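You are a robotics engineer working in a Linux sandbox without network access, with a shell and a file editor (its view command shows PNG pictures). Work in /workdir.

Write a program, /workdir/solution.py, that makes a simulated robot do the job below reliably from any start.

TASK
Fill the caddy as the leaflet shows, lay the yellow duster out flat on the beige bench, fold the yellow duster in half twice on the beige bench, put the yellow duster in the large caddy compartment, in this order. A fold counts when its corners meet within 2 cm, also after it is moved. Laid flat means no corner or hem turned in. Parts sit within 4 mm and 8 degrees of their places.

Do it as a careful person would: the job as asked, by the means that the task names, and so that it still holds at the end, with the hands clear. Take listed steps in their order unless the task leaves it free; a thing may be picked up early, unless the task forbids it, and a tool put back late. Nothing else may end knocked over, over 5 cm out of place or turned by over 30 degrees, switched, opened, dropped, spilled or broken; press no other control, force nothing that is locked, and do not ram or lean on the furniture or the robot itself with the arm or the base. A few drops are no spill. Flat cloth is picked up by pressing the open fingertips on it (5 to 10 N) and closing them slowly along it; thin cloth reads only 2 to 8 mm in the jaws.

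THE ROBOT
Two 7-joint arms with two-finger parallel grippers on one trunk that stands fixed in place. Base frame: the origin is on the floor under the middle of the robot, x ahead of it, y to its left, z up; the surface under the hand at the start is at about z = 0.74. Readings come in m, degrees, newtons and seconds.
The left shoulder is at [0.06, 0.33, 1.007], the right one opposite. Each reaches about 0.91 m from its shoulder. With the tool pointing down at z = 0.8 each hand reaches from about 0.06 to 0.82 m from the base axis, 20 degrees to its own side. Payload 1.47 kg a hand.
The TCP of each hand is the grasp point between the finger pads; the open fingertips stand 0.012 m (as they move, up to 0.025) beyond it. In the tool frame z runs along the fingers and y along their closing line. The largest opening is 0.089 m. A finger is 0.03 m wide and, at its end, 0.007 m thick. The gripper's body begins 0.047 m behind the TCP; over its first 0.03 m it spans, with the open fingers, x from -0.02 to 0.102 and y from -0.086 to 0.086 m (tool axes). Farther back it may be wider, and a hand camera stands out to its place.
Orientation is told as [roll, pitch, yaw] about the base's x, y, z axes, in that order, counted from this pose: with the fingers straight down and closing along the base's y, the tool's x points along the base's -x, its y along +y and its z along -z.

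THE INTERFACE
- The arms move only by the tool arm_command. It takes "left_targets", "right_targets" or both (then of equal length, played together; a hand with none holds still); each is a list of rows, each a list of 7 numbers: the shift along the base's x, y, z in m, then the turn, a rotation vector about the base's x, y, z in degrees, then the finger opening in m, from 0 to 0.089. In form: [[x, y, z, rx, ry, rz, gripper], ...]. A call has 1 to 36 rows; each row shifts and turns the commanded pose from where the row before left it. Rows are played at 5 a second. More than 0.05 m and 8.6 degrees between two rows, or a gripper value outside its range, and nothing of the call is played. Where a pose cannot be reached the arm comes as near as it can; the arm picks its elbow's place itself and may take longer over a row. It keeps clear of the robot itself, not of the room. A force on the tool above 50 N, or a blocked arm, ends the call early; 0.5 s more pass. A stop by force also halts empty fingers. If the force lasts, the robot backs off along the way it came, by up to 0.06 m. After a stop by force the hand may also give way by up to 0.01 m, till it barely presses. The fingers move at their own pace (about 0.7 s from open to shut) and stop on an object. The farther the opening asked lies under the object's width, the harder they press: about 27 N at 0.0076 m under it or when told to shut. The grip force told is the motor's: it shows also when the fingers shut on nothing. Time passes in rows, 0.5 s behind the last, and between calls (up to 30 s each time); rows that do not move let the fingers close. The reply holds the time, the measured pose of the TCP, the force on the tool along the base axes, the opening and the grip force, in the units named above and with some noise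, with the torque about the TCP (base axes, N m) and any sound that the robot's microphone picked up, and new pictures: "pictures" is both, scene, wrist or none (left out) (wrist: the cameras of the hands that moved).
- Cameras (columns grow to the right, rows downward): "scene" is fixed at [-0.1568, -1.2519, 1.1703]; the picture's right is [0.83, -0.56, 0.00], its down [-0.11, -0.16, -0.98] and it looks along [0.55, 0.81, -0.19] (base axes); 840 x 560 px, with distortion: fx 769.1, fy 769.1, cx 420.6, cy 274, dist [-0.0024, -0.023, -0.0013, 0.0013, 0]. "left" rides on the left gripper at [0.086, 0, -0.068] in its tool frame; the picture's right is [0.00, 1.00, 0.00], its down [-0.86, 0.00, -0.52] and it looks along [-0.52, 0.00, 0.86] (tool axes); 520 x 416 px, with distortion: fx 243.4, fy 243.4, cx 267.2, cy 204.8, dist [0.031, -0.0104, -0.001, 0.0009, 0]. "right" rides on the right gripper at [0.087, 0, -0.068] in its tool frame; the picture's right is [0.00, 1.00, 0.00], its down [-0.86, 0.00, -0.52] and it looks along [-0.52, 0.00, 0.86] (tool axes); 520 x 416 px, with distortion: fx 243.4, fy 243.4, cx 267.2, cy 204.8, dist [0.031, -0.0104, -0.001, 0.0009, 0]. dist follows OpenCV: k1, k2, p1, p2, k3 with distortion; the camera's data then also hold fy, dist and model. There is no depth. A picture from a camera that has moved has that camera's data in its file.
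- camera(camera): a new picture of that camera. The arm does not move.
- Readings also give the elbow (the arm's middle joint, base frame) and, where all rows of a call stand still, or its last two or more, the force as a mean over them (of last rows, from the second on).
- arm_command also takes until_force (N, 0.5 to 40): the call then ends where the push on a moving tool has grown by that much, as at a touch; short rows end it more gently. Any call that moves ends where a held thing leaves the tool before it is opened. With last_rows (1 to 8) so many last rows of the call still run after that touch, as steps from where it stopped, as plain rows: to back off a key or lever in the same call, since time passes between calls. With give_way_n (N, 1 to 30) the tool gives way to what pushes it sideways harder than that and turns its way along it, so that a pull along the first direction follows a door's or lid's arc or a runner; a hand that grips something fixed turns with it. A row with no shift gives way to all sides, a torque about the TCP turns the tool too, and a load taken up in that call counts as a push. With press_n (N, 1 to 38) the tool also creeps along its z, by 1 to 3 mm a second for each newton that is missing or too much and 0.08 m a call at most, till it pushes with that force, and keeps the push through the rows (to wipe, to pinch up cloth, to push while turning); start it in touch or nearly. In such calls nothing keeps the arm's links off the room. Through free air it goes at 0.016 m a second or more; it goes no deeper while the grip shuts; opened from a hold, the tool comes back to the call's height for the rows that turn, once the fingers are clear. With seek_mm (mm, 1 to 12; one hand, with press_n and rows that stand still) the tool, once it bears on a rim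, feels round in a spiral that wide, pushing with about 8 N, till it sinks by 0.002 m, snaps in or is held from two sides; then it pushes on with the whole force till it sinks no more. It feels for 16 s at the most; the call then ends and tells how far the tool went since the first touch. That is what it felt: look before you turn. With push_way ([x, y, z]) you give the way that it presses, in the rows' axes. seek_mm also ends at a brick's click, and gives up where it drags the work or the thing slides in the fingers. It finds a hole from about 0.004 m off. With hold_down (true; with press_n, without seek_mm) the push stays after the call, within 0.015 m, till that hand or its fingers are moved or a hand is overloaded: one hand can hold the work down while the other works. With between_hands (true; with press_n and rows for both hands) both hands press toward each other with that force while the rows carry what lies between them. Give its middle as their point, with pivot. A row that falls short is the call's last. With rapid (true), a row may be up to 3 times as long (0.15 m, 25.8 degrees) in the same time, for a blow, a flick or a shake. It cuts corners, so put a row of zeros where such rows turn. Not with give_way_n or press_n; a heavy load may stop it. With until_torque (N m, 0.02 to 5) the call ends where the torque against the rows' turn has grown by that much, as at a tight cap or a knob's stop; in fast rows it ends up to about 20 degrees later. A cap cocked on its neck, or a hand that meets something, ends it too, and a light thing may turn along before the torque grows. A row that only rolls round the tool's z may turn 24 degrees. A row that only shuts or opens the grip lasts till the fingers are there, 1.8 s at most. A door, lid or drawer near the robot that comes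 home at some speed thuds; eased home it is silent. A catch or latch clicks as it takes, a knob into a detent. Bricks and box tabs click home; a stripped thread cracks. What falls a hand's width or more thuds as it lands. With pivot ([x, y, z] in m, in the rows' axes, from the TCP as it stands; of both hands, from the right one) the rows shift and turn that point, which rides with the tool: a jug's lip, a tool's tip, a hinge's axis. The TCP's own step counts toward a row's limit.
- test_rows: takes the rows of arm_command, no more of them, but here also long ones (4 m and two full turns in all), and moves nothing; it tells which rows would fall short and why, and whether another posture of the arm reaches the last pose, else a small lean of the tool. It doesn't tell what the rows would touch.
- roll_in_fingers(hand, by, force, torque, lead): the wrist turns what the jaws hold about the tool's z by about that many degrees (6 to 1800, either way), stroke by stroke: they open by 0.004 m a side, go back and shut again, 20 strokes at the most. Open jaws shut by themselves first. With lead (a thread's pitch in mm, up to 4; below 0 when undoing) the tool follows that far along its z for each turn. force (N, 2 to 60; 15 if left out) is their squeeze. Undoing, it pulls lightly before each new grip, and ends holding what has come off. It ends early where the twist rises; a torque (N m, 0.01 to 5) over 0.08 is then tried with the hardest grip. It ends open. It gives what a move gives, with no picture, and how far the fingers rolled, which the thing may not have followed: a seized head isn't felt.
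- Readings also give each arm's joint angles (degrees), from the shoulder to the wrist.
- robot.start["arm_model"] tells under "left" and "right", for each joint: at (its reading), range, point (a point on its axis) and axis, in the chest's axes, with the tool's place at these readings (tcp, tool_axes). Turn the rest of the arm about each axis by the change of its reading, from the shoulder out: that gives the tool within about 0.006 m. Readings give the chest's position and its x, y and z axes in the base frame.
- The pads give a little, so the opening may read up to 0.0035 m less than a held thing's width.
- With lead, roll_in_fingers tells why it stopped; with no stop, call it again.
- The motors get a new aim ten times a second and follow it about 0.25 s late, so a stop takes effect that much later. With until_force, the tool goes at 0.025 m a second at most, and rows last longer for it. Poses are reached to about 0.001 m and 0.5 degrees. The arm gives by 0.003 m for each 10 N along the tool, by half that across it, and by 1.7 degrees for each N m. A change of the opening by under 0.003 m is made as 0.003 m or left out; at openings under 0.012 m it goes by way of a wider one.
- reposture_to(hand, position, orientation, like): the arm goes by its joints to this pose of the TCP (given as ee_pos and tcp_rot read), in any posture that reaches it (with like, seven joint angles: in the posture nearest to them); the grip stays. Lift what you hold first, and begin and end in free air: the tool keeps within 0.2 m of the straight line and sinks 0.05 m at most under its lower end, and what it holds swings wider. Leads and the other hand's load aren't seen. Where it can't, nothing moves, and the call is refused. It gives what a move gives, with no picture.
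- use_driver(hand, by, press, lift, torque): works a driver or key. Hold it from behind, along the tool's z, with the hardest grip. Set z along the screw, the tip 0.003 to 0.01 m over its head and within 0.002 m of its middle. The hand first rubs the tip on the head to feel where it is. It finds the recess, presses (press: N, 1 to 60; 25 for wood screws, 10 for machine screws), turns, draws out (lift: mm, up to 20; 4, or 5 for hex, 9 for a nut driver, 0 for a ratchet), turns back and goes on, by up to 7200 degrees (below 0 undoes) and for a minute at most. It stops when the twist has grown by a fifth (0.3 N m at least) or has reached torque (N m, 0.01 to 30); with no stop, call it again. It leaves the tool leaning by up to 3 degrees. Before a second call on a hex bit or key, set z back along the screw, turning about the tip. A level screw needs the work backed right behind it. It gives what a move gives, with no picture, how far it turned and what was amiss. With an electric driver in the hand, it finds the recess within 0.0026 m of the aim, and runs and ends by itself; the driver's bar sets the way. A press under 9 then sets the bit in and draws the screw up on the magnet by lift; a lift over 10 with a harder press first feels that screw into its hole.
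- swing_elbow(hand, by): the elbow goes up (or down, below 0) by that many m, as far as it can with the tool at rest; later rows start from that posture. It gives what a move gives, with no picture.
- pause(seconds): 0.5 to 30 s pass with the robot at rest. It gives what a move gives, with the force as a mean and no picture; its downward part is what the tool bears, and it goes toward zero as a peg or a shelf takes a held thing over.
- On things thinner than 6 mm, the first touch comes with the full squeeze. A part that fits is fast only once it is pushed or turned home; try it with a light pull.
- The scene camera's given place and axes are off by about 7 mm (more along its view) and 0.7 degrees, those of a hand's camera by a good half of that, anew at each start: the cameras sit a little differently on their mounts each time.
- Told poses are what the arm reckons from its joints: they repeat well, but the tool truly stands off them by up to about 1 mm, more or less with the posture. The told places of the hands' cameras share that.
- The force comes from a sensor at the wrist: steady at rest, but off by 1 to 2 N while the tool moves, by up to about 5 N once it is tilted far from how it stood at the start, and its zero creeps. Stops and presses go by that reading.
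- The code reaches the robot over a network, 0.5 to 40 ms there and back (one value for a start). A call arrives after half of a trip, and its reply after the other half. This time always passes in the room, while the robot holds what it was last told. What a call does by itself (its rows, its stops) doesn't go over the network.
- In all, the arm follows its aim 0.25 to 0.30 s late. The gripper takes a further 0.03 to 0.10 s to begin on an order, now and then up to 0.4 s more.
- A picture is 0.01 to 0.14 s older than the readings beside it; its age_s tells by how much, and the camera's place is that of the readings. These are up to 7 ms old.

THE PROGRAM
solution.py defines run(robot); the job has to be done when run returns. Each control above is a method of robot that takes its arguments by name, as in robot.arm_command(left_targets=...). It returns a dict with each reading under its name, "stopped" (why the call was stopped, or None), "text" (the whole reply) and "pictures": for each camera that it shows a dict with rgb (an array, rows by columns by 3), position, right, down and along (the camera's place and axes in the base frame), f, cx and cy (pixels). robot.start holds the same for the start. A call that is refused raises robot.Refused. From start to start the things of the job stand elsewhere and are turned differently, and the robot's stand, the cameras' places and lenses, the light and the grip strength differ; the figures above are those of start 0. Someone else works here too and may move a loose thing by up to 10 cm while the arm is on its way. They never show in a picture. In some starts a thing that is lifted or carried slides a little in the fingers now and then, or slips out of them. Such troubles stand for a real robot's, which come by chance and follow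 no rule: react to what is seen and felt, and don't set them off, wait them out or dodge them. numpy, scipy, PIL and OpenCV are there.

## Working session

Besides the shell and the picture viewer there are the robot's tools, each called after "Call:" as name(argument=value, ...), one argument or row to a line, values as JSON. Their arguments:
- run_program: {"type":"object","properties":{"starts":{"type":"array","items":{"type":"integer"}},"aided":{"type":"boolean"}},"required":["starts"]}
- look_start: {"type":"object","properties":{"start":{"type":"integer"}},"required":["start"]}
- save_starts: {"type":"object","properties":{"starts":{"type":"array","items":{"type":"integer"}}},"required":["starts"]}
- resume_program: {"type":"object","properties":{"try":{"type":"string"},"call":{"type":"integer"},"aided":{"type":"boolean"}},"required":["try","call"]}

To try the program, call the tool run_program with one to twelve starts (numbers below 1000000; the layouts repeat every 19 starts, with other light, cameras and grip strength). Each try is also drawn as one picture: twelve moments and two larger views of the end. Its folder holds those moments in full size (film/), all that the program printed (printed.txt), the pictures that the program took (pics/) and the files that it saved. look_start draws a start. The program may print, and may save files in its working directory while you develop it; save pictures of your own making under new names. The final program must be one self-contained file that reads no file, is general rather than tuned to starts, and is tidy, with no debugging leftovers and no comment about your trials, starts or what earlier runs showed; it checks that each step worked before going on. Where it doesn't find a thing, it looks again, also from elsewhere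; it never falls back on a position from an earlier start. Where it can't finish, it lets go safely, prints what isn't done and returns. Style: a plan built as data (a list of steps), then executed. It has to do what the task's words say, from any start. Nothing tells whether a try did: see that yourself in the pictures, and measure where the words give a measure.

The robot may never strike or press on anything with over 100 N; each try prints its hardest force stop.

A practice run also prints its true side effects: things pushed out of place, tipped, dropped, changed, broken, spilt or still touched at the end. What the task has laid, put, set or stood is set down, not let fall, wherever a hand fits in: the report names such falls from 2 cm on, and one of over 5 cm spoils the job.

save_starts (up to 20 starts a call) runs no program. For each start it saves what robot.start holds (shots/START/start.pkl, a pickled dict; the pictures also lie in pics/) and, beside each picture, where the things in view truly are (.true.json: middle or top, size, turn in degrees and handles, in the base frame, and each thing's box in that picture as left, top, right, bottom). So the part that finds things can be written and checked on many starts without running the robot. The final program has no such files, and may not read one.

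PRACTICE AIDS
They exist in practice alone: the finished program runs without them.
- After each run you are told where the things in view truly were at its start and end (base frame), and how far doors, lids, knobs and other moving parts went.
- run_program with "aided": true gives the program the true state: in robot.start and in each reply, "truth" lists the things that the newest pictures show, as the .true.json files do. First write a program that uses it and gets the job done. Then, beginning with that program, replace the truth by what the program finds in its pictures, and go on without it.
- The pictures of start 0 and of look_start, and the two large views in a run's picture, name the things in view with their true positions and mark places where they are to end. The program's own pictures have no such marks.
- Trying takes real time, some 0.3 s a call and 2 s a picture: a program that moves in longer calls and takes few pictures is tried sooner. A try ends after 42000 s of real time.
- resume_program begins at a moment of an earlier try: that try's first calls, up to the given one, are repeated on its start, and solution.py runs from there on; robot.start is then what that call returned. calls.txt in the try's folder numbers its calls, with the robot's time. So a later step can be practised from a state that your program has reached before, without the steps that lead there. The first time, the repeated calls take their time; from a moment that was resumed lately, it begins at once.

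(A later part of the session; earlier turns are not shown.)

```bash
cd /workdir && cat src/70_sheet.py && cat src/80_duster.py && cat dev/e.py && cat dev/wrap.py
```

```text
# ---------------------------------------------------------------- seeing the duster

SIDE = 0.3
STRIDE = 0.002


def yellowness(view, bare):
    """For each pixel, from 0 on the bench to 1 on the duster; `bare` are points that mostly lie on bare bench."""
    warm, blue = view.smooth[..., :2].mean(2), view.smooth[..., 2]
    pixels = view.project(bare)
    tints = view.sample(blue / (warm + 1), pixels)[view.shows(pixels) & (view.sample(warm, pixels) > 50)]
    tints = tints[(tints > 0.55) & (tints < 1.0)]
    expected = warm * (np.median(tints) if len(tints) else 0.75)
    return np.clip((expected - blue) / (expected + 10) / 0.6, 0, 1)


def line_through(points):
    """The middle of the points, their line's direction from first to last, and how far they stray from it."""
    middle = points.mean(0)
    _, spreads, axes = np.linalg.svd(points - middle, full_matrices=False)
    return middle, axes[0] * np.sign(axes[0] @ (points[-1] - points[0])), spreads[1] / math.sqrt(len(points))


def crossing(first, second):
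    (start, along, _), (other, other_along, _) = first, second
    return start + along * (left_of(other_along) @ (other - start)) / (left_of(other_along) @ along)


@dataclass
class Spot:
    """A place on the outline to take the duster by, and how much it looks like a true corner."""
    index: int
    point: np.ndarray
    before: np.ndarray
    after: np.ndarray
    inward: np.ndarray
    merit: float = 0.0

    def pinch(self, hem, side):
        """The pinch beside the spot, with its pleat along the hem that leads to the other hand."""
        if not self.merit:
            return Pinch(at(self.point + 0.018 * self.inward, BENCH), bearing(hem))
        inward = left_of(hem) * np.sign(left_of(hem) @ self.inward)
        along = 0.018 + 0.016 * np.clip((hem @ side) / max(inward @ side, 0.3), -0.5, 1.0)
        return Pinch(at(self.point + 0.016 * inward + along * hem, BENCH), bearing(hem))


class Sheet:
    """The duster's outline, anticlockwise, with how far from flat on the bench each point of it is."""

    def __init__(self, views, centre, z=BENCH + 0.001):
        self.points = grid(centre, (0.32, 0.36), 0.001, z)
        shares = []
        for view in views:
            pixels = view.project(self.points)
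            shown = np.where(view.shows(pixels) & (view.sample(view.light, pixels) > 25), 1.0, np.nan)
            shares.append(shown * view.sample(yellowness(view, self.points[::10, ::10]), pixels))
        least, most = (np.nan_to_num(pick.reduce(shares)) for pick in (np.fmin, np.fmax))
        labels, _ = ndimage.label(ndimage.binary_opening(least > 0.5, iterations=2))
        sizes = np.bincount(labels.ravel(), minlength=2)[1:]
        self.area = sizes.max() * 1e-6
        if self.area < 0.004:
            return
        self.inside = ndimage.binary_fill_holes(ndimage.binary_dilation(labels == 1 + sizes.argmax(), iterations=4)
                                                & (least > 0.5))
        self.area, self.centre = self.inside.sum() * 1e-6, self.points[self.inside].mean(0)
        self.trace()
        self.whole = bool(np.isfinite(self.beside(np.fmin.reduce(shares), [0.004])).all())
        self.raised = np.clip(self.beside(most - least, np.arange(-0.002, 0.02, 0.001)), 0, 1).sum(1) * 0.001
        self.square_up()

    def trace(self):
        contours, _ = cv2.findContours(self.inside.astype(np.uint8), cv2.RETR_EXTERNAL, cv2.CHAIN_APPROX_NONE)
        cells = max(contours, key=len)[:, 0]
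        ring = ndimage.gaussian_filter1d(self.points[cells[:, 1], cells[:, 0]], 1.5, axis=0, mode="wrap")
        ring = np.concatenate([ring, ring[:1]])
        run = np.concatenate([[0], np.cumsum(np.linalg.norm(np.diff(ring, axis=0), axis=1))])
        self.outline = np.column_stack([np.interp(np.arange(0, run[-1], STRIDE), run, axis) for axis in ring.T])
        along = np.roll(self.outline, -3, 0) - np.roll(self.outline, 3, 0)
        self.outward = np.cross(along, UP) / np.maximum(np.linalg.norm(along, axis=1, keepdims=True), 1e-9)

    def beside(self, image, offsets):
        """A map's values at those distances outside each point of the outline."""
        spots = self.outline[:, None] + self.outward[:, None] * np.asarray(offsets)[:, None]
        cells = (spots - self.points[0, 0])[..., :2] / 0.001
        return ndimage.map_coordinates(image, np.moveaxis(cells, -1, 0), order=1, cval=np.nan)

    def stretch(self, start, end):
        """The indices of the outline from one to the other."""
        return np.arange(start, start + (end - start) % len(self.outline) + 1) % len(self.outline)

    def spots(self):
        """The outline's corners, and points at even steps between them."""
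        ring, arm = self.outline, round(0.024 / STRIDE)
        back, ahead = (np.roll(ring, side * arm, 0) - ring for side in (1, -1))
        angles = np.degrees(np.arctan2(np.cross(ahead, back)[:, 2], (ahead * back).sum(1))) % 360
        sharp = (angles == ndimage.minimum_filter1d(angles, 2 * arm, mode="wrap")) & (angles < 135)
        spots = [Spot(k, ring[k], level(back[k]), level(ahead[k]), -self.outward[k])
                 for k in range(0, len(ring), arm) if angles[k] < 200]
        for k in np.flatnonzero(sharp):
            sides = self.stretch(k - 18, k - 3), self.stretch(k + 3, k + 18)
            before, after = (line_through(ring[side]) for side in sides)
            angle = math.degrees(math.acos(np.clip(-before[1] @ after[1], -1, 1)))
            point = crossing(before, after) if 30 < angle < 150 else ring[k]
            blunt = norm(point - ring[k])
            raised = float(np.nanmean(self.raised[self.stretch(k - 15, k + 15)]))
            merit = 1 / (1 + ((angle - 90) / 18) ** 2 + (blunt / 0.006) ** 2 + (raised / 0.005) ** 2
                         + ((before[2] + after[2]) / 0.0015) ** 2)
            spots.append(Spot(int(k), point if blunt < 0.005 else ring[k], -before[1], after[1], -self.outward[k], merit))
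        return spots

    def pairs(self):
        """Pairs of spots, the second anticlockwise of the first, with the likeliest ends of one near hem first."""
        options = []
        for first, second in permutations(self.spots(), 2):
            between, apart = self.stretch(first.index, second.index), norm(second.point - first.point)
            if 0.13 < apart < 0.315 and len(between) * STRIDE < 0.33:
                flat, far = np.mean(self.raised[between] < 0.004), first.point[0] + second.point[0]
                options.append((first.merit + second.merit + 0.3 * flat + apart - far, first, second))
        return [option[1:] for option in sorted(options, key=lambda option: -option[0])]

    def square_up(self):
        """Fits four straight sides: their corners and lengths, the outline's worst stray and the corners' curl."""
        rough = cv2.boxPoints(cv2.minAreaRect(np.float32(self.outline[:, :2] * 1000))) / 1000
        ends = sorted(int(np.argmin(np.linalg.norm(self.outline[:, :2] - corner, axis=1))) for corner in rough)
        sides = [self.outline[self.stretch(start, end)] for start, end in zip(ends, np.roll(ends, -1))]
        self.corners, self.stray = self.outline[ends], 1.0
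        if min(map(len, sides)) >= 20:
            lines = [line_through(side[3:-3]) for side in sides]
            self.corners = np.array([crossing(lines[k - 1], lines[k]) for k in range(4)])
            strays = [np.abs((side - middle) @ left_of(along)).max() for side, (middle, along, _) in zip(sides, lines)]
            self.stray = max(*strays, *np.linalg.norm(self.corners - self.outline[ends], axis=1) / 2)
        self.sides = np.linalg.norm(np.roll(self.corners, -1, 0) - self.corners, axis=1)
        self.curls = np.array([self.raised[self.stretch(end - 10, end + 10)].mean() for end in ends])


# ---------------------------------------------------------------- handling the duster

HEM_PINCH, FOLD_PINCH = 0.04, 0.05
HANGING = 0.273


@dataclass
class Pinch:
    """Where a hand's fingertips are, and the tool's yaw: the pleat between them runs along it."""
    point: np.ndarray
    yaw: float

    def moved(self, offset):
        return Pinch(self.point + offset, self.yaw)


def swing(start, end, count=6):
    """Stages from one to the other, rising first; a pair of hands turns about its middle."""
    stages, middles = [], [np.mean([pinch.point for pinch in ends.values()], 0) for ends in (start, end)]
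    for share in np.linspace(0, 1, count + 1)[1:]:
        late = share ** 1.5
        middle = middles[0] + (middles[1] - middles[0]) * vec(late, late, share ** 0.7)
        stages.append({})
        for hand in start:
            before, after = start[hand].point - middles[0], end[hand].point - middles[1]
            arm = heading(bearing(before) + late * wrap(bearing(after) - bearing(before)))
            stages[-1][hand] = Pinch(middle + arm * (norm(before) + late * (norm(after) - norm(before))),
                                     start[hand].yaw + late * (end[hand].yaw - start[hand].yaw))
    return stages


def laying(end, direction, length, drag):
    """Stages that lay down cloth hanging that far, with a drag along the direction, up to the end."""
    curve = [(length + drag * 5 / 3, length + 0.025), (length + drag * 2 / 3, length - 0.008),
             (length - 0.03, length - 0.03), (0.15 * length, 0.17 * length), (0.0, 0.005)]
    return [{hand: pinch.moved(UP * height - direction * back) for hand, pinch in end.items()} for back, height in curve]


class Folder:
    """Spreads, folds and stows the duster."""

    def __init__(self, hands, scene):
        self.hands = hands
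        self.scene = scene
        self.centre = None

    def see(self):
        """Finds the duster's outline, from above and from three sides."""
        hands = self.hands
        hands.rise(LEFT)
        hands.park(RIGHT)
        centre = self.work_spot() if self.centre is None else self.centre
        for attempt in range(4):
            views = [hands.look_from(LEFT, *self.viewpoint(centre, 180, 0))]
            sheet = Sheet(views, centre)
            if sheet.area < 0.004:
                centre = self.work_spot() + vec(0, 0.25, 0) * (-1) ** attempt
                continue
            centre = at(sheet.centre, BENCH)
            views += [hands.look_from(LEFT, *self.viewpoint(centre, yaw, 32)) for yaw in (90, 215, 335)]
            sheet, self.centre = Sheet(views, centre), centre
            log('SEE',round(sheet.area/0.09,3),sheet.whole,round(sheet.stray,4),np.round(sheet.sides*1000),np.round(sheet.curls*1000),tcloth())
            if sheet.whole:
                return sheet
        raise Trouble("the duster was not found")

    def viewpoint(self, target, yaw, slant):
        """The reachable pose nearest to one that looks at the target along that heading and slant."""
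        options = []
        for change, less, nearer in product((0, 20, -20), (0, 8, 16, 24), (0, 0.05, 0.1, 0.15, 0.25)):
            eye = target + 0.4 * UP - heading(yaw + change) * (0.4 * math.tan(math.radians(slant - less)) - 0.06)
            axes = tool(yaw + change, min(max(CAMERA_TILT - slant + less, 0), 40))
            place = eye - axes @ CAMERA_IN_TOOL + nearer * level(SHOULDER[LEFT] - eye)
            options.append((abs(change) / 40 + less / 8 + nearer / 0.04, place, axes))
        for _, place, axes in sorted(options, key=lambda option: option[0]):
            if self.hands.posture(LEFT, place, axes) is not None:
                return place, axes
        raise Trouble("the duster lies out of sight")

    def fingertips(self, hand, pinch, opening=0.0, most=32):
        """The aim that puts the fingertips there, leaning no more than reach needs; or None."""
        for lean in range(0, most + 1, 4):
            axes = leaning(pinch.yaw, -left_of(level(pinch.point - SHOULDER[hand])) * lean)
            place = pinch.point - axes[:, 2] * tip_length(opening) + UP * abs(axes[2, 1]) * (opening / 2 + 0.004)
            if self.hands.posture(hand, place, axes, opening) is not None:
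                return Aim(place, axes)
        return None

    def aims(self, stages, opening=0.0, most=32):
        """Each hand's aims through the stages; None if any of them is out of reach or too near to something."""
        paths, obstacles = {hand: [] for hand in stages[0]}, self.scene.obstacles()
        body = np.concatenate([box(*block) for block in gripper_blocks(opening)])
        for stage in stages:
            for hand, pinch in stage.items():
                aim = self.fingertips(hand, pinch, opening, most)
                if aim is None or gripper_gaps(aim.place, aim.axes, opening, obstacles).min() < 0.008:
                    return None
                paths[hand].append(aim)
            for one, other in permutations([path[-1] for path in paths.values()], 2):
                if gripper_gaps(one.place, one.axes, opening, body @ other.axes.T + other.place).min() < 0.004:
                    return None
        return paths

    def pinch(self, pinches, opening):
        """Takes the duster at those places; tells whether each hand holds it."""
        hands = self.hands
        low = {hand: Aim(at(pinch.point, BENCH + 0.0045 + tip_length(opening)), tool(pinch.yaw))
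               for hand, pinch in pinches.items()}
        middle = np.mean([pinch.point for pinch in pinches.values()], 0)
        for hand, pinch in pinches.items():
            apart = level(pinch.point - middle) * max(0.12 - norm(pinch.point - middle), 0)
            standby = self.fingertips(hand, pinch.moved(apart + UP * (CLEAR - BENCH - 0.02)))
            hands.rise(hand)
            hands.travel(hand, standby.place, standby.axes)
        hands.move({hand: [Aim(aim.place + UP * 0.07, aim.axes, opening), aim] for hand, aim in low.items()}, step=0.03)
        hands.move({hand: [Aim()] * 3 + [Aim(opening=0.0)] * 3 for hand in pinches}, press_n=7)
        log('PINCH',[hands.width(h) for h in pinches],[np.round((hands.place(h)-low[h].place)*1000,1) for h in pinches])
        return self.holds(pinches)

    def holds(self, hands):
        return all(self.hands.width(hand) > 0.0012 for hand in hands)

    def release(self, hands, opening):
        self.hands.move({hand: [Aim(opening=opening)] * 3 + [Aim(self.hands.aim[hand].place + UP * 0.06)]
                         for hand in hands}, step=0.03)

    def stretch(self):
        """Moves the hands apart until the cloth between them is taut; tells how far apart they are then."""
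        hands = self.hands
        left, right = (hands.aim[hand].place for hand in HANDS)
        way = level(left - right)
        more = way * (0.36 - norm(left - right)) / 2
        hands.move({LEFT: [Aim(left + more)], RIGHT: [Aim(right - more)]}, step=0.002, until_force=2.5)
        hands.move({hand: [Aim(hands.aim[hand].place - side * 0.002 * way)] for hand, side in zip(HANDS, (1, -1))})
        log('STRETCH',round(norm(hands.place(LEFT) - hands.place(RIGHT)),4))
        return norm(hands.aim[LEFT].place - hands.aim[RIGHT].place)

    def spreading(self, spot, yaws, apart):
        """The stages that lay the duster out on the spot, and those that then brush its far hem over."""
        end = {hand: Pinch(spot + vec(HANGING - SIDE / 2, side * apart / 2, 0), yaws[hand])
               for hand, side in zip(HANDS, (1, -1))}
        brush = [{hand: pinch.moved(vec(ahead, 0, up)) for hand, pinch in end.items()}
                 for ahead, up in ((0.0, 0.008), (0.07, 0.008), (0.06, 0.06))]
        return laying(end, heading(0), HANGING, 0.06), brush

    def work_spot(self):
        """The middle of a free square of bench on which both hands can spread the duster."""
        for back, aside in sorted(product((0, 0.04, 0.08), np.arange(0, 0.3, 0.02)), key=sum):
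            spot = vec(max(self.scene.edge + 0.19, 0.5) + back, -aside, BENCH)
            lay, brush = self.spreading(spot, {LEFT: -90, RIGHT: 90}, SIDE)
            if np.abs(self.scene.obstacles() - spot)[:, :2].max(1).min() > SIDE / 2 + 0.04:
                if self.aims(lay) and self.aims(brush, 0.06):
                    return spot
        raise Trouble("there is no room to spread the duster")

    def ways_to_open(self, sheet, spot):
        """Yields pinches on the outline, best first, with the hands' yaws once aloft and their aims on the way up."""
        for first, second in sheet.pairs()[:200]:
            ends = first.pinch(first.after, first.before), second.pinch(second.before, second.after)
            for (left, right), flips in product((ends, ends[::-1]), product((0, 180), repeat=2)):
                axis, apart = bearing(left.point - right.point), norm(left.point - right.point)
                pinches = {hand: Pinch(one.point, one.yaw + flip) for hand, one, flip in zip(HANDS, (left, right), flips)}
                yaws = {hand: pinches[hand].yaw + wrap(90 - axis) + wrap(axis + facing - one.yaw)
                        for hand, one, facing in zip(HANDS, (left, right), (180, 0))}
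                if abs(wrap(90 - axis)) < 110 and self.aims([pinches], HEM_PINCH, 0):
                    lift = self.aims(swing(pinches, self.spreading(spot, yaws, apart)[0][0]))
                    if lift and self.aims(self.spreading(spot, yaws, HANGING)[0]):
                        log('PAIR',round(first.merit,2),round(second.merit,2),round(apart,3),round(axis),flips,tnear(first.point),tnear(second.point))
                        yield pinches, yaws, lift

    def open_out(self, sheet):
        """Takes the duster by two places on its outline, stretches it in the air and lays it down again."""
        hands, spot = self.hands, self.work_spot()
        pinches, yaws, lift = next(self.ways_to_open(sheet, spot), (None,) * 3)
        if pinches is None:
            raise Trouble("the duster cannot be reached")
        apart = norm(pinches[LEFT].point - pinches[RIGHT].point)
        if self.pinch(pinches, HEM_PINCH) and hands.move(lift):
            apart = self.stretch()
        if hands.place(LEFT)[2] > BENCH + 0.06:
            lay, brush = self.spreading(spot, yaws, apart)
            hands.move(self.aims(lay), step=0.02)
            hands.grip(HANDS, 0.06)
            hands.move(self.aims(brush, 0.06), step=0.012)
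            self.centre = spot
        else:
            self.release(HANDS, HEM_PINCH)

    def spread(self):
        """Lays the duster out flat; gives its outline then."""
        for attempt in range(10):
            sheet = self.see()
            if sheet.sides.min() > 0.297 and sheet.stray < 0.007 and sheet.curls.max() < 0.006 + 0.002 * attempt:
                return sheet
            self.open_out(sheet)
        raise Trouble("the duster does not lie flat")

    def ways_to_fold(self, sheet, spot):
        """Yields costs, pinches on a line that halves the duster, and where and which way to lay it down."""
        middles = (sheet.corners + np.roll(sheet.corners, -1, 0)) / 2
        for k in np.flatnonzero(sheet.sides > 0.25):
            way = level(middles[k] - middles[k - 2])
            ends = at(middles[k] - 0.019 * way, BENCH), at(middles[k - 2] + 0.019 * way, BENCH)
            half = norm(ends[0] - ends[1]) / 2
            for flips, axis, side, ahead, aside in product(product((0, 180), repeat=2), (90, 0, 180), (1, -1),
                                                           (0, 0.04), (0, 0.04, -0.04, -0.08, 0.08)):
                twist = wrap(axis - bearing(way))
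                if abs(twist) < 50:
                    yaws = bearing(way) + 180 + flips[0], bearing(way) + flips[1]
                    direction = side * left_of(heading(axis))
                    middle = spot + vec(ahead, aside, 0) + 0.06 * direction
                    end = {hand: Pinch(middle + heading(axis) * half * sign, yaw + twist)
                           for hand, sign, yaw in zip(HANDS, (1, -1), yaws)}
                    cost = abs(twist) / 20 + sum(flips) / 360 + (ahead + abs(aside)) / 0.04 + (axis != 90) + (side > 0) / 2
                    yield cost, {hand: Pinch(*one) for hand, one in zip(HANDS, zip(ends, yaws))}, end, direction

    def fold(self, sheet):
        """Lifts the duster by its middle line, so that the halves hang together, and lays it down."""
        spot = self.work_spot()
        spot[0] = max(self.scene.edge + 0.12, 0.45)
        ways = sorted(self.ways_to_fold(sheet, spot), key=lambda way: way[0])
        for most, (cost, pinches, end, direction) in product((0, 8, 16), ways):
            lay = laying(end, direction, 0.128, 0.04)
            paths = self.aims([pinches], FOLD_PINCH, 0) and self.aims(swing(pinches, lay[0], 4) + lay[1:], 0.0, most)
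            if paths:
                break
        else:
            raise Trouble("the duster cannot be reached to fold it")
        log('FOLD',most,round(cost,1),pinches,end,direction)
        if self.pinch(pinches, FOLD_PINCH):
            self.hands.move({hand: path[:4] for hand, path in paths.items()}, step=0.02)
            peek(self.hands,'hang')
            self.hands.move({hand: path[4:] for hand, path in paths.items()}, step=0.015)
            peek(self.hands,'laid')
        self.release(HANDS, 0.02)
        self.hands.move({hand: [Aim(self.hands.aim[hand].place + UP * 0.1 + sign * 0.04 * level(end[LEFT].point - end[RIGHT].point))] for hand, sign in zip(HANDS, (1, -1))})
        self.centre = np.mean([pinch.point for pinch in end.values()], 0) - 0.06 * direction
def run(robot):
    H=Hands(robot); S=Scene(H); F=Folder(H,S)
    H.park(RIGHT)
    S.survey(); S.edge=S.rack.x-0.1315; log('MOUNT',H.mount[LEFT].tolist())
    S.where={p:q for p,q in S.where.items() if q.y>S.caddy.y-0.2}
    log('SPOT',F.work_spot())
    try:
        sh=F.spread(); peek(H,'flat')
        for k in range(2):
            F.fold(sh); sh=F.see(); peek(H,'fold')
    except Trouble as e: print('TROUBLE',e); return

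import pickle as _pk, time as _tm, sys as _sys, traceback as _tb
np.set_printoptions(precision=4,suppress=True,linewidth=200)
_log=open('log.txt','w')
def log(*a): _log.write(' '.join(str(x) for x in a)+'\n'); _log.flush()
_print=print
def print(*a): _print(*a); log('PRINT',*a)
TRUTH={}
Pose.__repr__=lambda p:f"({p.x*1000:.1f},{p.y*1000:.1f},{wrap(p.yaw):.2f}"+(f",z{p.lift*1000:.0f})" if abs(p.lift)>1e-4 else ")")
def tpose(n): t=TRUTH.get(n); return Pose(*t['centre'][:2],t['yaw']+90) if t else Pose(0,0,0)
def terr(part,pose):
    """true pose seen from the given one"""
    ns={'long divider':['long divider'],'sponge':['pink sponge'],'cream cleaner':['cream cleaner bottle'],'glass spray':['glass spray bottle']}.get(part.name,['short divider0','short divider1'])
    return min((replace(pose,lift=0).sees(tpose(n)) for n in ns),key=lambda p:norm(p.centre))
def tnames(part): return {'long divider':['long divider'],'sponge':['pink sponge'],'cream cleaner':['cream cleaner bottle'],'glass spray':['glass spray bottle']}.get(part.name,['short divider0','short divider1'])
def tslide(part,held):
    ts=[TRUTH[n] for n in tnames(part) if n in TRUTH]
    if not ts: return ''
    t=max(ts,key=lambda t:t['centre'][2]); d=held.sees(Pose(*t['centre'][:2],t['yaw']+90))
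    return f"{replace(d,lift=0)} dz{(t['centre'][2]+t['size'][2]/2-held.lift-part.shape.top)*1000:.0f} tilt{t.get('tilt')}"
class _Rec:
    def __init__(s,r): s._r=r; s.start=r.start; s.Refused=r.Refused; s.n=0; s.t0=_tm.time(); s.clock=0; s.note(r.start)
    def note(s,r):
        k=0
        for t in r.get('truth') or []:
            n=t['name']
            if n=='short divider': n+=str(k); k+=1
            TRUTH[n]=t
    def __getattr__(s,name):
        f=getattr(s._r,name)
        def call(**kw):
            r=f(**kw); s.n+=1; s.note(r); s.clock=r.get('clock',s.clock)
            fr=_sys._getframe(1); names=[]
            while fr and len(names)<3:
                n=fr.f_code.co_name
                if n not in ('play','move','go','look','shift','<module>','<lambda>','run','_run','<listcomp>','<genexpr>') and fr.f_code.co_filename==call.__code__.co_filename: names.append(n)
                fr=fr.f_back
            tag='<'.join(names)
            if name=='camera':
                p=r['pictures'][kw['camera']]
                _pk.dump({'tag':tag,'cam':kw['camera'],'truth':r.get('truth'),'reading':{k:v for k,v in getattr(s,'last',{}).items() if k not in('pictures','text')},'pic':dict(p)},open(f'v_{s.n:04d}.pkl','wb'))
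                log(f'  #{s.n} camera {kw["camera"]} {tag}')
            elif name=='test_rows': log(f'  #{s.n} test {tag}',[str(v)[:110] for k,v in r.items() if 'short' in k])
            else:
                s.last=r
                hs=[h for h in HANDS if h+'_targets' in kw or kw.get('hand')==h] or HANDS
                ex=[l[:150] for l in r['text'].split('\n') if not l.startswith(('clock','left_','right_','chest')) and 'joints allow' not in l]
                log(f'  #{s.n} {s.clock:.0f}s/{_tm.time()-s.t0:.0f} {tag}',*[f"{h[0]}:{np.array(r[h+'_ee_pos'])} {np.array(r[h+'_tcp_rot'])} F{np.array(r[h+'_wrist_force'])} T{np.array(r[h+'_torque'])} w{r[h+'_grip_width']} j{np.round(r[h+'_joint angles']).astype(int).tolist()}".replace('  ',' ') for h in hs],*ex)
            return r
        return call
_run=run
def run(robot):
    try: _run(_Rec(robot))
    except Exception as e: log(_tb.format_exc()); print("CRASH",repr(e))
def tcloth():
    t=TRUTH.get('yellow duster')
    if not t: return ''
    C=np.array(t['own_corners']); g=[round(norm(C[i]-C[j])*1000) for i,j in ((0,1),(1,2),(2,3),(3,0),(0,2),(1,3))]
    return f"open {t['lies_open']} top {t['top_z']} gaps {g} at {np.round(C.mean(0)[:2],3)} z {[int(z*1000-741) for z in C[:,2]]}"
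def tnear(p):
    t=TRUTH.get('yellow duster')
    if not t: return ''
    d=np.linalg.norm((np.array(t['own_corners'])-p)[:,:2],axis=1); return f"c{d.argmin()}:{d.min()*1000:.0f}"
Pinch.__repr__=lambda p:f"({p.point[0]:.3f},{p.point[1]:.3f},{wrap(p.yaw):.0f})"
def peek(H,tag,cam='scene'):
    H.robot.camera(camera=cam); t=TRUTH.get('yellow duster')
    if t: C=np.array(t['own_corners']); log('PEEK',tag,tcloth().split(' at ')[0],np.round((C-vec(*C.mean(0)[:2],0.741))*1000).astype(int).tolist())
```

```bash
cd /workdir && cat src/20_view.py src/30_things.py src/40_grips.py
```

```text
# ---------------------------------------------------------------- pictures

class View:
    """A hand camera's picture; `mount` corrects the camera's told place (3 in m) and axes (3 in degrees)."""

    def __init__(self, picture, mount, fingers):
        self.picture = picture
        self.mount = mount
        self.rgb = np.asarray(picture["rgb"], np.float32)
        self.focal = vec(picture["f"], picture.get("fy", picture["f"]))
        self.middle = vec(picture["cx"], picture["cy"])
        self.dist = np.asarray(picture.get("dist", np.zeros(5)), float)
        self.size = vec(self.rgb.shape[1], self.rgb.shape[0])
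        self.smooth = cv2.GaussianBlur(self.rgb, (0, 0), 0.8)
        self.light = self.smooth.mean(2)
        self.fingers = fingers
        self.blank([])

    def frame(self, mount=None):
        mount = self.mount if mount is None else mount
        axes = np.column_stack([self.picture[key] for key in ("right", "down", "along")])
        return self.picture["position"] + axes @ mount[:3], axes @ turn(mount[3:])

    @property
    def eye(self):
        return self.frame()[0]

    def project(self, points, mount=None):
        eye, axes = self.frame(mount)
        seen = (np.asarray(points) - eye) @ axes
        depth = np.maximum(seen[..., 2], 1e-3)
        x, y = np.clip(seen[..., 0] / depth, -2, 2), np.clip(seen[..., 1] / depth, -2, 2)
        k1, k2, p1, p2, k3 = self.dist
        r2 = np.minimum(x * x + y * y, 3.0)
        gain = 1 + r2 * (k1 + r2 * (k2 + r2 * k3))
        bent = np.stack([x * gain + 2 * p1 * x * y + p2 * (r2 + 2 * x * x),
                         y * gain + 2 * p2 * x * y + p1 * (r2 + 2 * y * y)], -1)
        return bent * self.focal + self.middle

    def rays(self, pixels):
        matrix = np.array([[self.focal[0], 0, self.middle[0]], [0, self.focal[1], self.middle[1]], [0, 0, 1]])
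        flat = cv2.undistortPoints(np.asarray(pixels, float).reshape(-1, 1, 2), matrix, self.dist)[:, 0]
        return np.column_stack([flat, np.ones(len(flat))]) @ self.frame()[1].T

    def on_level(self, pixels, z):
        rays, eye = self.rays(pixels), self.eye
        return eye + rays * ((z - eye[2]) / np.minimum(rays[:, 2], -1e-3))[:, None]

    def silhouette(self, bodies, margin):
        """The pixels that the bodies, each given by its points, cover or come near."""
        image = np.zeros(self.light.shape, np.uint8)
        for points in bodies:
            hull = cv2.convexHull(np.rint(self.project(points)).astype(np.int32))
            cv2.fillConvexPoly(image, hull, 1)
            cv2.polylines(image, [hull], True, 1, 2 * margin)
        return image > 0

    def blank(self, bodies):
        """Marks the gripper and the bodies as hiding what lies behind them."""
        self.clear = ~(self.silhouette(self.fingers, 7) | self.silhouette(bodies, 3))
        self.clear[int(0.89 * self.size[1]):] = False
        return self

    def without(self, bodies):
        return copy.copy(self).blank(bodies)

    def shows(self, pixels):
        """Which pixels lie in the picture, off the gripper and off what is blanked out."""
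        return np.all((pixels >= 1) & (pixels <= self.size - 2), -1) & (self.sample(self.clear, pixels) > 0.5)

    def share(self, colour):
        """For each pixel, from 0 to 1, how surely it has the colour."""
        return np.clip((self.smooth @ colour / (self.light + 12) - 0.1) / 0.14, 0, 1)

    def sample(self, image, pixels):
        flat = np.asarray(pixels, np.float32).reshape(-1, 2)
        padded = np.concatenate([flat, np.zeros((-len(flat) % 1000, 2), np.float32)]).reshape(-1, 1000, 2)
        values = cv2.remap(np.asarray(image, np.float32), padded, None, cv2.INTER_LINEAR)
        return values.reshape(-1, *image.shape[2:])[:len(flat)].reshape(*pixels.shape[:-1], *image.shape[2:])


def grid(centre, half, step, z):
    """Points on a level, indexed by x, then y."""
    xs = centre[0] + np.arange(-round(half[0] / step), round(half[0] / step) + 1) * step
    ys = centre[1] + np.arange(-round(half[1] / step), round(half[1] / step) + 1) * step
    x, y = np.meshgrid(xs, ys, indexing="ij")
    return np.stack([x, y, np.full_like(x, z)], -1)


def peak(profiles):
    """Where each row of values is highest, between the samples, and how high."""
    rows = np.arange(len(profiles))
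    best = np.clip(np.argmax(profiles, 1), 1, profiles.shape[1] - 2)
    low, top, high = (profiles[rows, best + k] for k in (-1, 0, 1))
    return best + np.clip((low - high) / np.minimum(2 * (low + high - 2 * top), -1e-6), -1, 1), top


# ---------------------------------------------------------------- rigid things

TEAL, PINK, BLUE = vec(-1, 0.8, 0.2), vec(0.5, -1, 0.5), vec(-0.2, -0.8, 1)
BRIGHT = vec(0.5, 0.0, 0.5)
DIVIDER_TOP = CADDY_FLOOR + 0.044


@dataclass(eq=False)
class Shape:
    """How a thing looks and what room it takes, in its own frame: x to its back, z as on the bench."""
    colour: np.ndarray
    outline: np.ndarray
    body: np.ndarray
    top: float
    round: bool = False


def shell(half_x, half_y, top):
    """Points on the walls of an upright box."""
    xs, ys = (np.linspace(-half, half, int(half / 0.005) + 2) for half in (half_x, half_y))
    zs = np.arange(top, BENCH, -0.015)
    return np.concatenate([box(xs, ys[[0, -1]], zs), box(xs[[0, -1]], ys, zs)])


def divider(length):
    return Shape(BRIGHT, box((-0.0015, 0.0015), (-length / 2, length / 2), [DIVIDER_TOP]),
                 shell(0.0015, length / 2, DIVIDER_TOP), DIVIDER_TOP)


def bottle(colour, outline, *profile):
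    heights = np.arange(profile[-1][1], 0, -0.008)
    radii = np.interp(heights, *np.transpose(profile)[::-1])
    return Shape(colour, outline, rings(*zip(radii, heights), count=16), BENCH + profile[-1][1], round=True)


CADDY = Shape(TEAL, box(*np.outer(CADDY_HALF, (-1, 1)), (BENCH, CADDY_RIM)), shell(*CADDY_HALF, CADDY_RIM), CADDY_RIM)
LONG_DIVIDER, SHORT_DIVIDER = divider(0.199), divider(0.097)
SPONGE = Shape(PINK, box((-0.015, 0.008), (-0.042, 0.042), [BENCH + 0.06]), shell(0.015, 0.042, BENCH + 0.06),
               BENCH + 0.06)
CREAM = bottle(PINK, rings((0.014, 0.113), (0.014, 0.133)),
               (0.028, 0.083), (0.014, 0.113), (0.014, 0.134), (0.004, 0.142))
SPRAY = bottle(BLUE, rings((0.023, 0.087), (0.023, 0.098), (0.013, 0.115)),
               (0.023, 0.098), (0.0135, 0.115), (0.0135, 0.134), (0.008, 0.136), (0.008, 0.152))
RACK_PLACES = (Pose(-0.0175, 0, 0), Pose(0.0175, -0.066, 0), Pose(0.0175, 0.066, 0))


def level_map(views, image_of, points):
    """The mean over the views of an image's values at the points, and how many views show each point."""
    total, count = np.zeros(points.shape[:-1]), np.zeros(points.shape[:-1])
    for view in views:
        pixels = view.project(points)
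        shown = view.shows(pixels)
        total += shown * view.sample(image_of(view), pixels)
        count += shown
    return total / np.maximum(count, 1), count


def best_match(evidence, points, inside, reach, halo, yaws):
    """The pose at which a pattern covers most evidence and its halo least, with a score of up to 1."""
    step = points[1, 0, 0] - points[0, 0, 0]
    spots, best = grid((0, 0), (reach + halo,) * 2, step, 0.0), (-1.0, None)
    for yaw in yaws:
        local = Pose(0, 0, yaw).local(spots)
        pattern = inside(local[..., 0], local[..., 1])
        around = ~pattern & (ndimage.distance_transform_edt(~pattern) * step <= halo)
        kernel = pattern / pattern.sum() - 0.7 * around / around.sum()
        score = cv2.filter2D(evidence.astype(np.float32), -1, kernel, borderType=cv2.BORDER_CONSTANT)
        index = np.unravel_index(np.argmax(score), score.shape)
        best = max(best, (float(score[index]), Pose(*points[index][:2], yaw)), key=lambda match: match[0])
    return best


def search(shape, views, centre, half):
    """The rough pose of a coloured thing: where the views agree on its colour at the height of its widest part."""
    z, step, inside, reach, yaws = {
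        CADDY: (CADDY_RIM, 0.004, lambda x, y: (abs(x) < CADDY_HALF[0]) & (abs(y) < CADDY_HALF[1]), 0.19,
                range(-40, 41, 2)),
        SPONGE: (SPONGE.top, 0.002, lambda x, y: (abs(x + 0.0035) < 0.0115) & (abs(y) < 0.042), 0.046,
                 range(-90, 90, 5)),
        CREAM: (BENCH + 0.13, 0.002, lambda x, y: np.hypot(x, y) < 0.014, 0.016, [0]),
        SPRAY: (BENCH + 0.098, 0.002, lambda x, y: np.hypot(x, y) < 0.023, 0.025, [0]),
    }[shape]
    points = grid(centre, half, step, z)
    mean, count = level_map(views, lambda view: view.share(shape.colour), points)
    evidence = (1.5 * mean ** 2 - 0.5) * np.minimum(count / min(len(views), 2), 1)
    score, pose = best_match(evidence, points, inside, reach, 0.012, yaws)
    return pose if score > 0.25 else None


def search_rack(views, centre, half):
    """The rough pose of the rack, by the bright top edges of its three dividers."""
    points = grid(centre, half, 0.0015, DIVIDER_TOP)
    mean, _ = level_map(views, lambda view: np.log(view.smooth @ BRIGHT + 10), points)
    ridge = np.clip(mean - np.maximum(np.roll(mean, 3, 0), np.roll(mean, -3, 0)), 0, 0.3) / 0.3

    def inside(x, y):
        return np.any([(abs(x - place.x) < 0.0015) & (abs(y - place.y) < length / 2)
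                       for place, length in zip(RACK_PLACES, (0.199, 0.097, 0.097))], 0)

    score, pose = best_match(ridge, points, inside, 0.12, 0.005, np.arange(-6, 6.1, 1.0))
    return pose if score > 0.12 else None


def find_edges(view, shape, pose, reach):
    """Along the shape's outline: its points, the nearest edges of its colour, their normals, and the points tried."""
    seen = pose.world(shape.outline) - view.eye
    hull = shape.outline[cv2.convexHull(np.float32(seen[:, :2] / -seen[:, 2:]), returnPoints=False)[:, 0]]
    points, along = [], []
    for start, end in zip(hull, np.roll(hull, -1, 0)):
        count = max(round(norm(end - start) / 0.003), 1)
        points += [start + (end - start) * (k + 0.5) / count for k in range(count)]
        along += [(end - start) / norm(end - start)] * count
    points = np.array(points)
    pixels = view.project(pose.world(points))
    tangents = view.project(pose.world(points + np.array(along) * 0.001)) - pixels
    tangents /= np.linalg.norm(tangents, axis=1, keepdims=True) + 1e-9
    normals = tangents[:, ::-1] * (-1, 1)
    offsets = np.arange(-reach - 2.5, reach + 2.6, 0.5)
    strips = (pixels[:, None, None] + normals[:, None, None] * offsets[:, None, None]
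              + tangents[:, None, None] * np.arange(-1.0, 1.1)[:, None])
    tried = view.shows(strips).all((1, 2))
    colours = view.sample(view.rgb, strips).mean(2)
    drop = -ndimage.gaussian_filter1d(colours @ shape.colour, 1.5, axis=1, order=1)[:, 5:-5]
    index, height = peak(drop)
    found = tried & (height > 0.017 * (colours.mean((1, 2)) + 20)) & (index > 0.5) & (index < drop.shape[1] - 1.5)
    edges = pixels + normals * (offsets[5] + index / 2)[:, None]
    return points[found], edges[found], normals[found], int(tried.sum())


def fit_outline(shape, views, pose, reach=8, slack=None):
    """Refines a pose on the edges in the views and tells which share of the outline bears it out.

    With `slack` (m, degrees) the views' camera mount is refined too, by about that much."""
    start = views[0].mount.copy()
    spread = np.repeat(slack, 3) if slack else np.ones(0)
    state = np.concatenate([[pose.x, pose.y, pose.yaw, 0.0], np.zeros(len(spread))])
    guess, unit = state.copy(), np.concatenate([[0.001, 0.001, 0.5, 0.2], spread])

    def misses(values):
        mount = start + values[4:] if slack else start
        trial = Pose(*values[:3], pose.lift)
        return np.concatenate([((view.project(trial.world(points), mount) - edges) * normals).sum(1)
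                               + values[3] for view, (points, edges, normals, _) in zip(views, found)])

    def cost(values):
        doubt = np.concatenate([[0.02, 0.02, 0.01 if shape.round else 10.0, 0.3], spread])
        return np.concatenate([misses(values) * weights, (values - guess) / doubt])

    for its_reach in (reach, (reach + 2) / 2, 2, 2):
        found = [find_edges(view, shape, Pose(*state[:3], pose.lift), its_reach) for view in views]
        if sum(len(points) for points, *_ in found) < 8:
            return pose, 0.0
        for width in (its_reach, its_reach / 2, its_reach / 4):
            weights = 1 / np.sqrt(1 + (misses(state) / width) ** 2)
            state = least_squares(cost, state, x_scale=unit, max_nfev=6).x
        if slack:
            views[0].mount[:] = start + state[4:]
    return Pose(*state[:3], pose.lift), float((np.abs(misses(state)) < 1.2).sum() / sum(tried for *_, tried in found))


def white_side_back(views, pose):
    """The sponge's pose, turned half round if its white layer lies on the other side of the pink."""
    turned = pose.then(Pose(-0.007, 0, 180))
    strip = box((0.0105, 0.0125), np.linspace(-0.035, 0.035, 15), [SPONGE.top])
    return max(pose, turned, key=lambda one: level_map(views, lambda view: view.rgb.min(2), one.world(strip))[0].mean())


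def label_yaw(shape, views, pose):
    """The bottle's yaw by the side edges of its label, which is at the front, and how well they show."""
    half, colour = (60, -BLUE + vec(0.5, -0.5, 0)) if shape is SPRAY else (53, PINK)
    steps = np.arange(1.0, 25.0, 1.5)
    angles = np.outer((-1, 1), (half,))[:, None] + np.outer((1, -1), steps)[:, None] * vec(1, -1)[:, None]
    out = -np.stack([np.cos(np.radians(angles)), np.sin(np.radians(angles)), 0 * angles], -1)
    radius = 0.023 if shape is SPRAY else (abs(out / (0.023, 0.025, 1)) ** 3.2).sum(-1, keepdims=True) ** (-1 / 3.2)
    surface = (out * radius)[..., None, :] + UP * (BENCH + np.linspace(0.052, 0.074, 6))[:, None]
    yaws = np.arange(-180.0, 180.0)
    turns = turn(np.outer(yaws, UP))
    points, normals = (np.einsum("yij,...j->y...i", turns, own) for own in (surface, out))
    points += pose.centre
    scores, weights = np.zeros(360), np.zeros(360)
    for view in views:
        pixels, sight = view.project(points), view.eye - points[..., 0, :]
        distance = np.linalg.norm(sight, axis=-1)
        facing = (sight * normals).sum(-1) / distance
        weight = np.clip(facing - 0.15, 0, 0.4) * view.shows(pixels).all(-1) * np.minimum(0.3 / distance, 1)
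        weight = weight.min(2) * np.exp(-steps / 10)
        tint = view.sample(view.smooth @ colour / (view.light + 12), pixels).mean(-1)
        scores += ((tint[:, :, 0] - tint[:, :, 1]) * weight).sum((1, 2))
        weights += weight.sum((1, 2))
    best = int(np.argmax(scores))
    return yaws[best], scores[best]


# ---------------------------------------------------------------- choosing a grip

@dataclass(eq=False)
class Part:
    """One part of the kit: its place in the caddy's frame, the jaws' openings, and grips as (offset, depth)."""
    name: str
    shape: Shape
    home: Pose
    width: float
    approach: float
    shut: float
    grips: tuple


LONG = Part("long divider", LONG_DIVIDER, Pose(0, -0.046, 90), 0.003, 0.014, 0.0,
            ((0.0, 0.026), (0.012, 0.026), (0.025, 0.02), (0.04, 0.02), (0.06, 0.026)))
FAR = Part("far short divider", SHORT_DIVIDER, Pose(0.034, -0.101, 0), 0.003, 0.014, 0.0,
           ((0.0, 0.026), (0.012, 0.026), (0.024, 0.026)))
NEAR = replace(FAR, name="near short divider", home=Pose(-0.034, -0.101, 0))
PAD = Part("sponge", SPONGE, Pose(-0.0678, -0.1003, 0, 0.003), 0.03, 0.046, 0.021,
           ((0.0, 0.024), (0.012, 0.024), (0.024, 0.024)))
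CLEANER = Part("cream cleaner", CREAM, Pose(0, -0.1003, 0, 0.003), 0.028, 0.05, 0.0, ((0.0, 0.028),))
SPRAYER = Part("glass spray", SPRAY, Pose(0.0678, -0.1003, 0, 0.003), 0.027, 0.05, 0.0, ((0.0, 0.035),))
DIVIDERS, LOOSE = (LONG, FAR, NEAR), (PAD, CLEANER, SPRAYER)


@dataclass
class Grip:
    """The tool's pose in the frame of the part that it holds."""
    point: np.ndarray
    axes: np.ndarray
    cost: float = 0.0

    def on(self, pose, lift=0.0):
        return pose.world(self.point) + UP * lift, turn(UP * pose.yaw) @ self.axes

    def holding(self, points, place, axes):
        """Where the part's points are with the tool at that pose."""
        return (points - self.point) @ self.axes @ axes.T + place


def grips_of(part):
    """All ways to take a standing part from above."""
    yaws = range(0, 360, 15) if part.shape.round else (90, 270)
    for yaw, pitch, (offset, depth) in product(yaws, (0, 10, -10, 20, -20, 30, -30), part.grips):
        axes = tool(yaw, pitch)
        for y in {offset, -offset}:
            point = vec(0.0, y, part.shape.top - depth + 0.006) - (tip_length(part.width) - 0.006) * axes[:, 2]
            yield Grip(point, axes, abs(pitch) / 10 + offset / 0.02)


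def room_for(part, grip, pose, obstacles):
    """The least gap between the obstacles and the gripper on its way down to the grip, less a margin for tall ones."""
    near = obstacles[np.linalg.norm((obstacles - pose.world(grip.point))[:, :2], axis=1) < 0.19]
    margins = 0.004 * (near[:, 2] > SPONGE.top + 0.004)
    return min((gripper_gaps(*grip.on(pose, up), part.approach, near) - margins).min(initial=1.0)
               for up in (0.0, 0.03, 0.06))


def carrying_lift(hands, part, grip, start, goal, obstacles):
    """The highest lift within reach at which part and gripper pass over all obstacles; or None."""
    tree = cKDTree(obstacles)
    for lift in (0.18, 0.15, 0.12, 0.09):
        ends = [hands.posture(LEFT, *grip.on(pose, lift), part.approach) for pose in (goal, start)]
        if any(joints is None for joints in ends):
            continue
        route = hands.route(LEFT, *ends[::-1], part.width)
        for joints in np.concatenate([np.linspace(*leg, 10) for leg in zip(route, route[1:])]):
            points, _, axes = hands.arm[LEFT].forward(joints)
            if min(tree.query(grip.holding(part.shape.body, points[7], axes))[0].min(),
                   gripper_gaps(points[7], axes, part.width, obstacles).min()) < 0.015:
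                return None
        return lift
    return None


def choose_grip(hands, part, start, goals, obstacles):
    """The best grip that takes the part from its start to one of the goals, that goal and the lift; or None."""
    options, tall = [], obstacles[obstacles[:, 2] > CADDY_RIM + 0.005]
    for grip in grips_of(part):
        room = room_for(part, grip, start, tall if part in DIVIDERS else obstacles)
        for goal in goals if room > 0.001 else []:
            least, cost = min(room, room_for(part, grip, goal, tall)), grip.cost
            for place, axes in (grip.on(start), grip.on(goal)):
                wrist = abs((yaw_and_lean(axes)[0] - hands.arm[LEFT].outward(place)) % 360 - 180)
                cost += wrist / 180 + max(wrist - 140, 0) / 10
            if least > 0.001:
                options.append((cost + max(0.008 - least, 0) / 0.002, grip, goal))
    for _, grip, goal in sorted(options, key=lambda option: option[0]):
        if all(hands.posture(LEFT, *grip.on(pose), part.approach) is not None for pose in (goal, start)):
            lift = carrying_lift(hands, part, grip, start, goal, obstacles)
            if lift:
                return grip, goal, lift
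    return None
```

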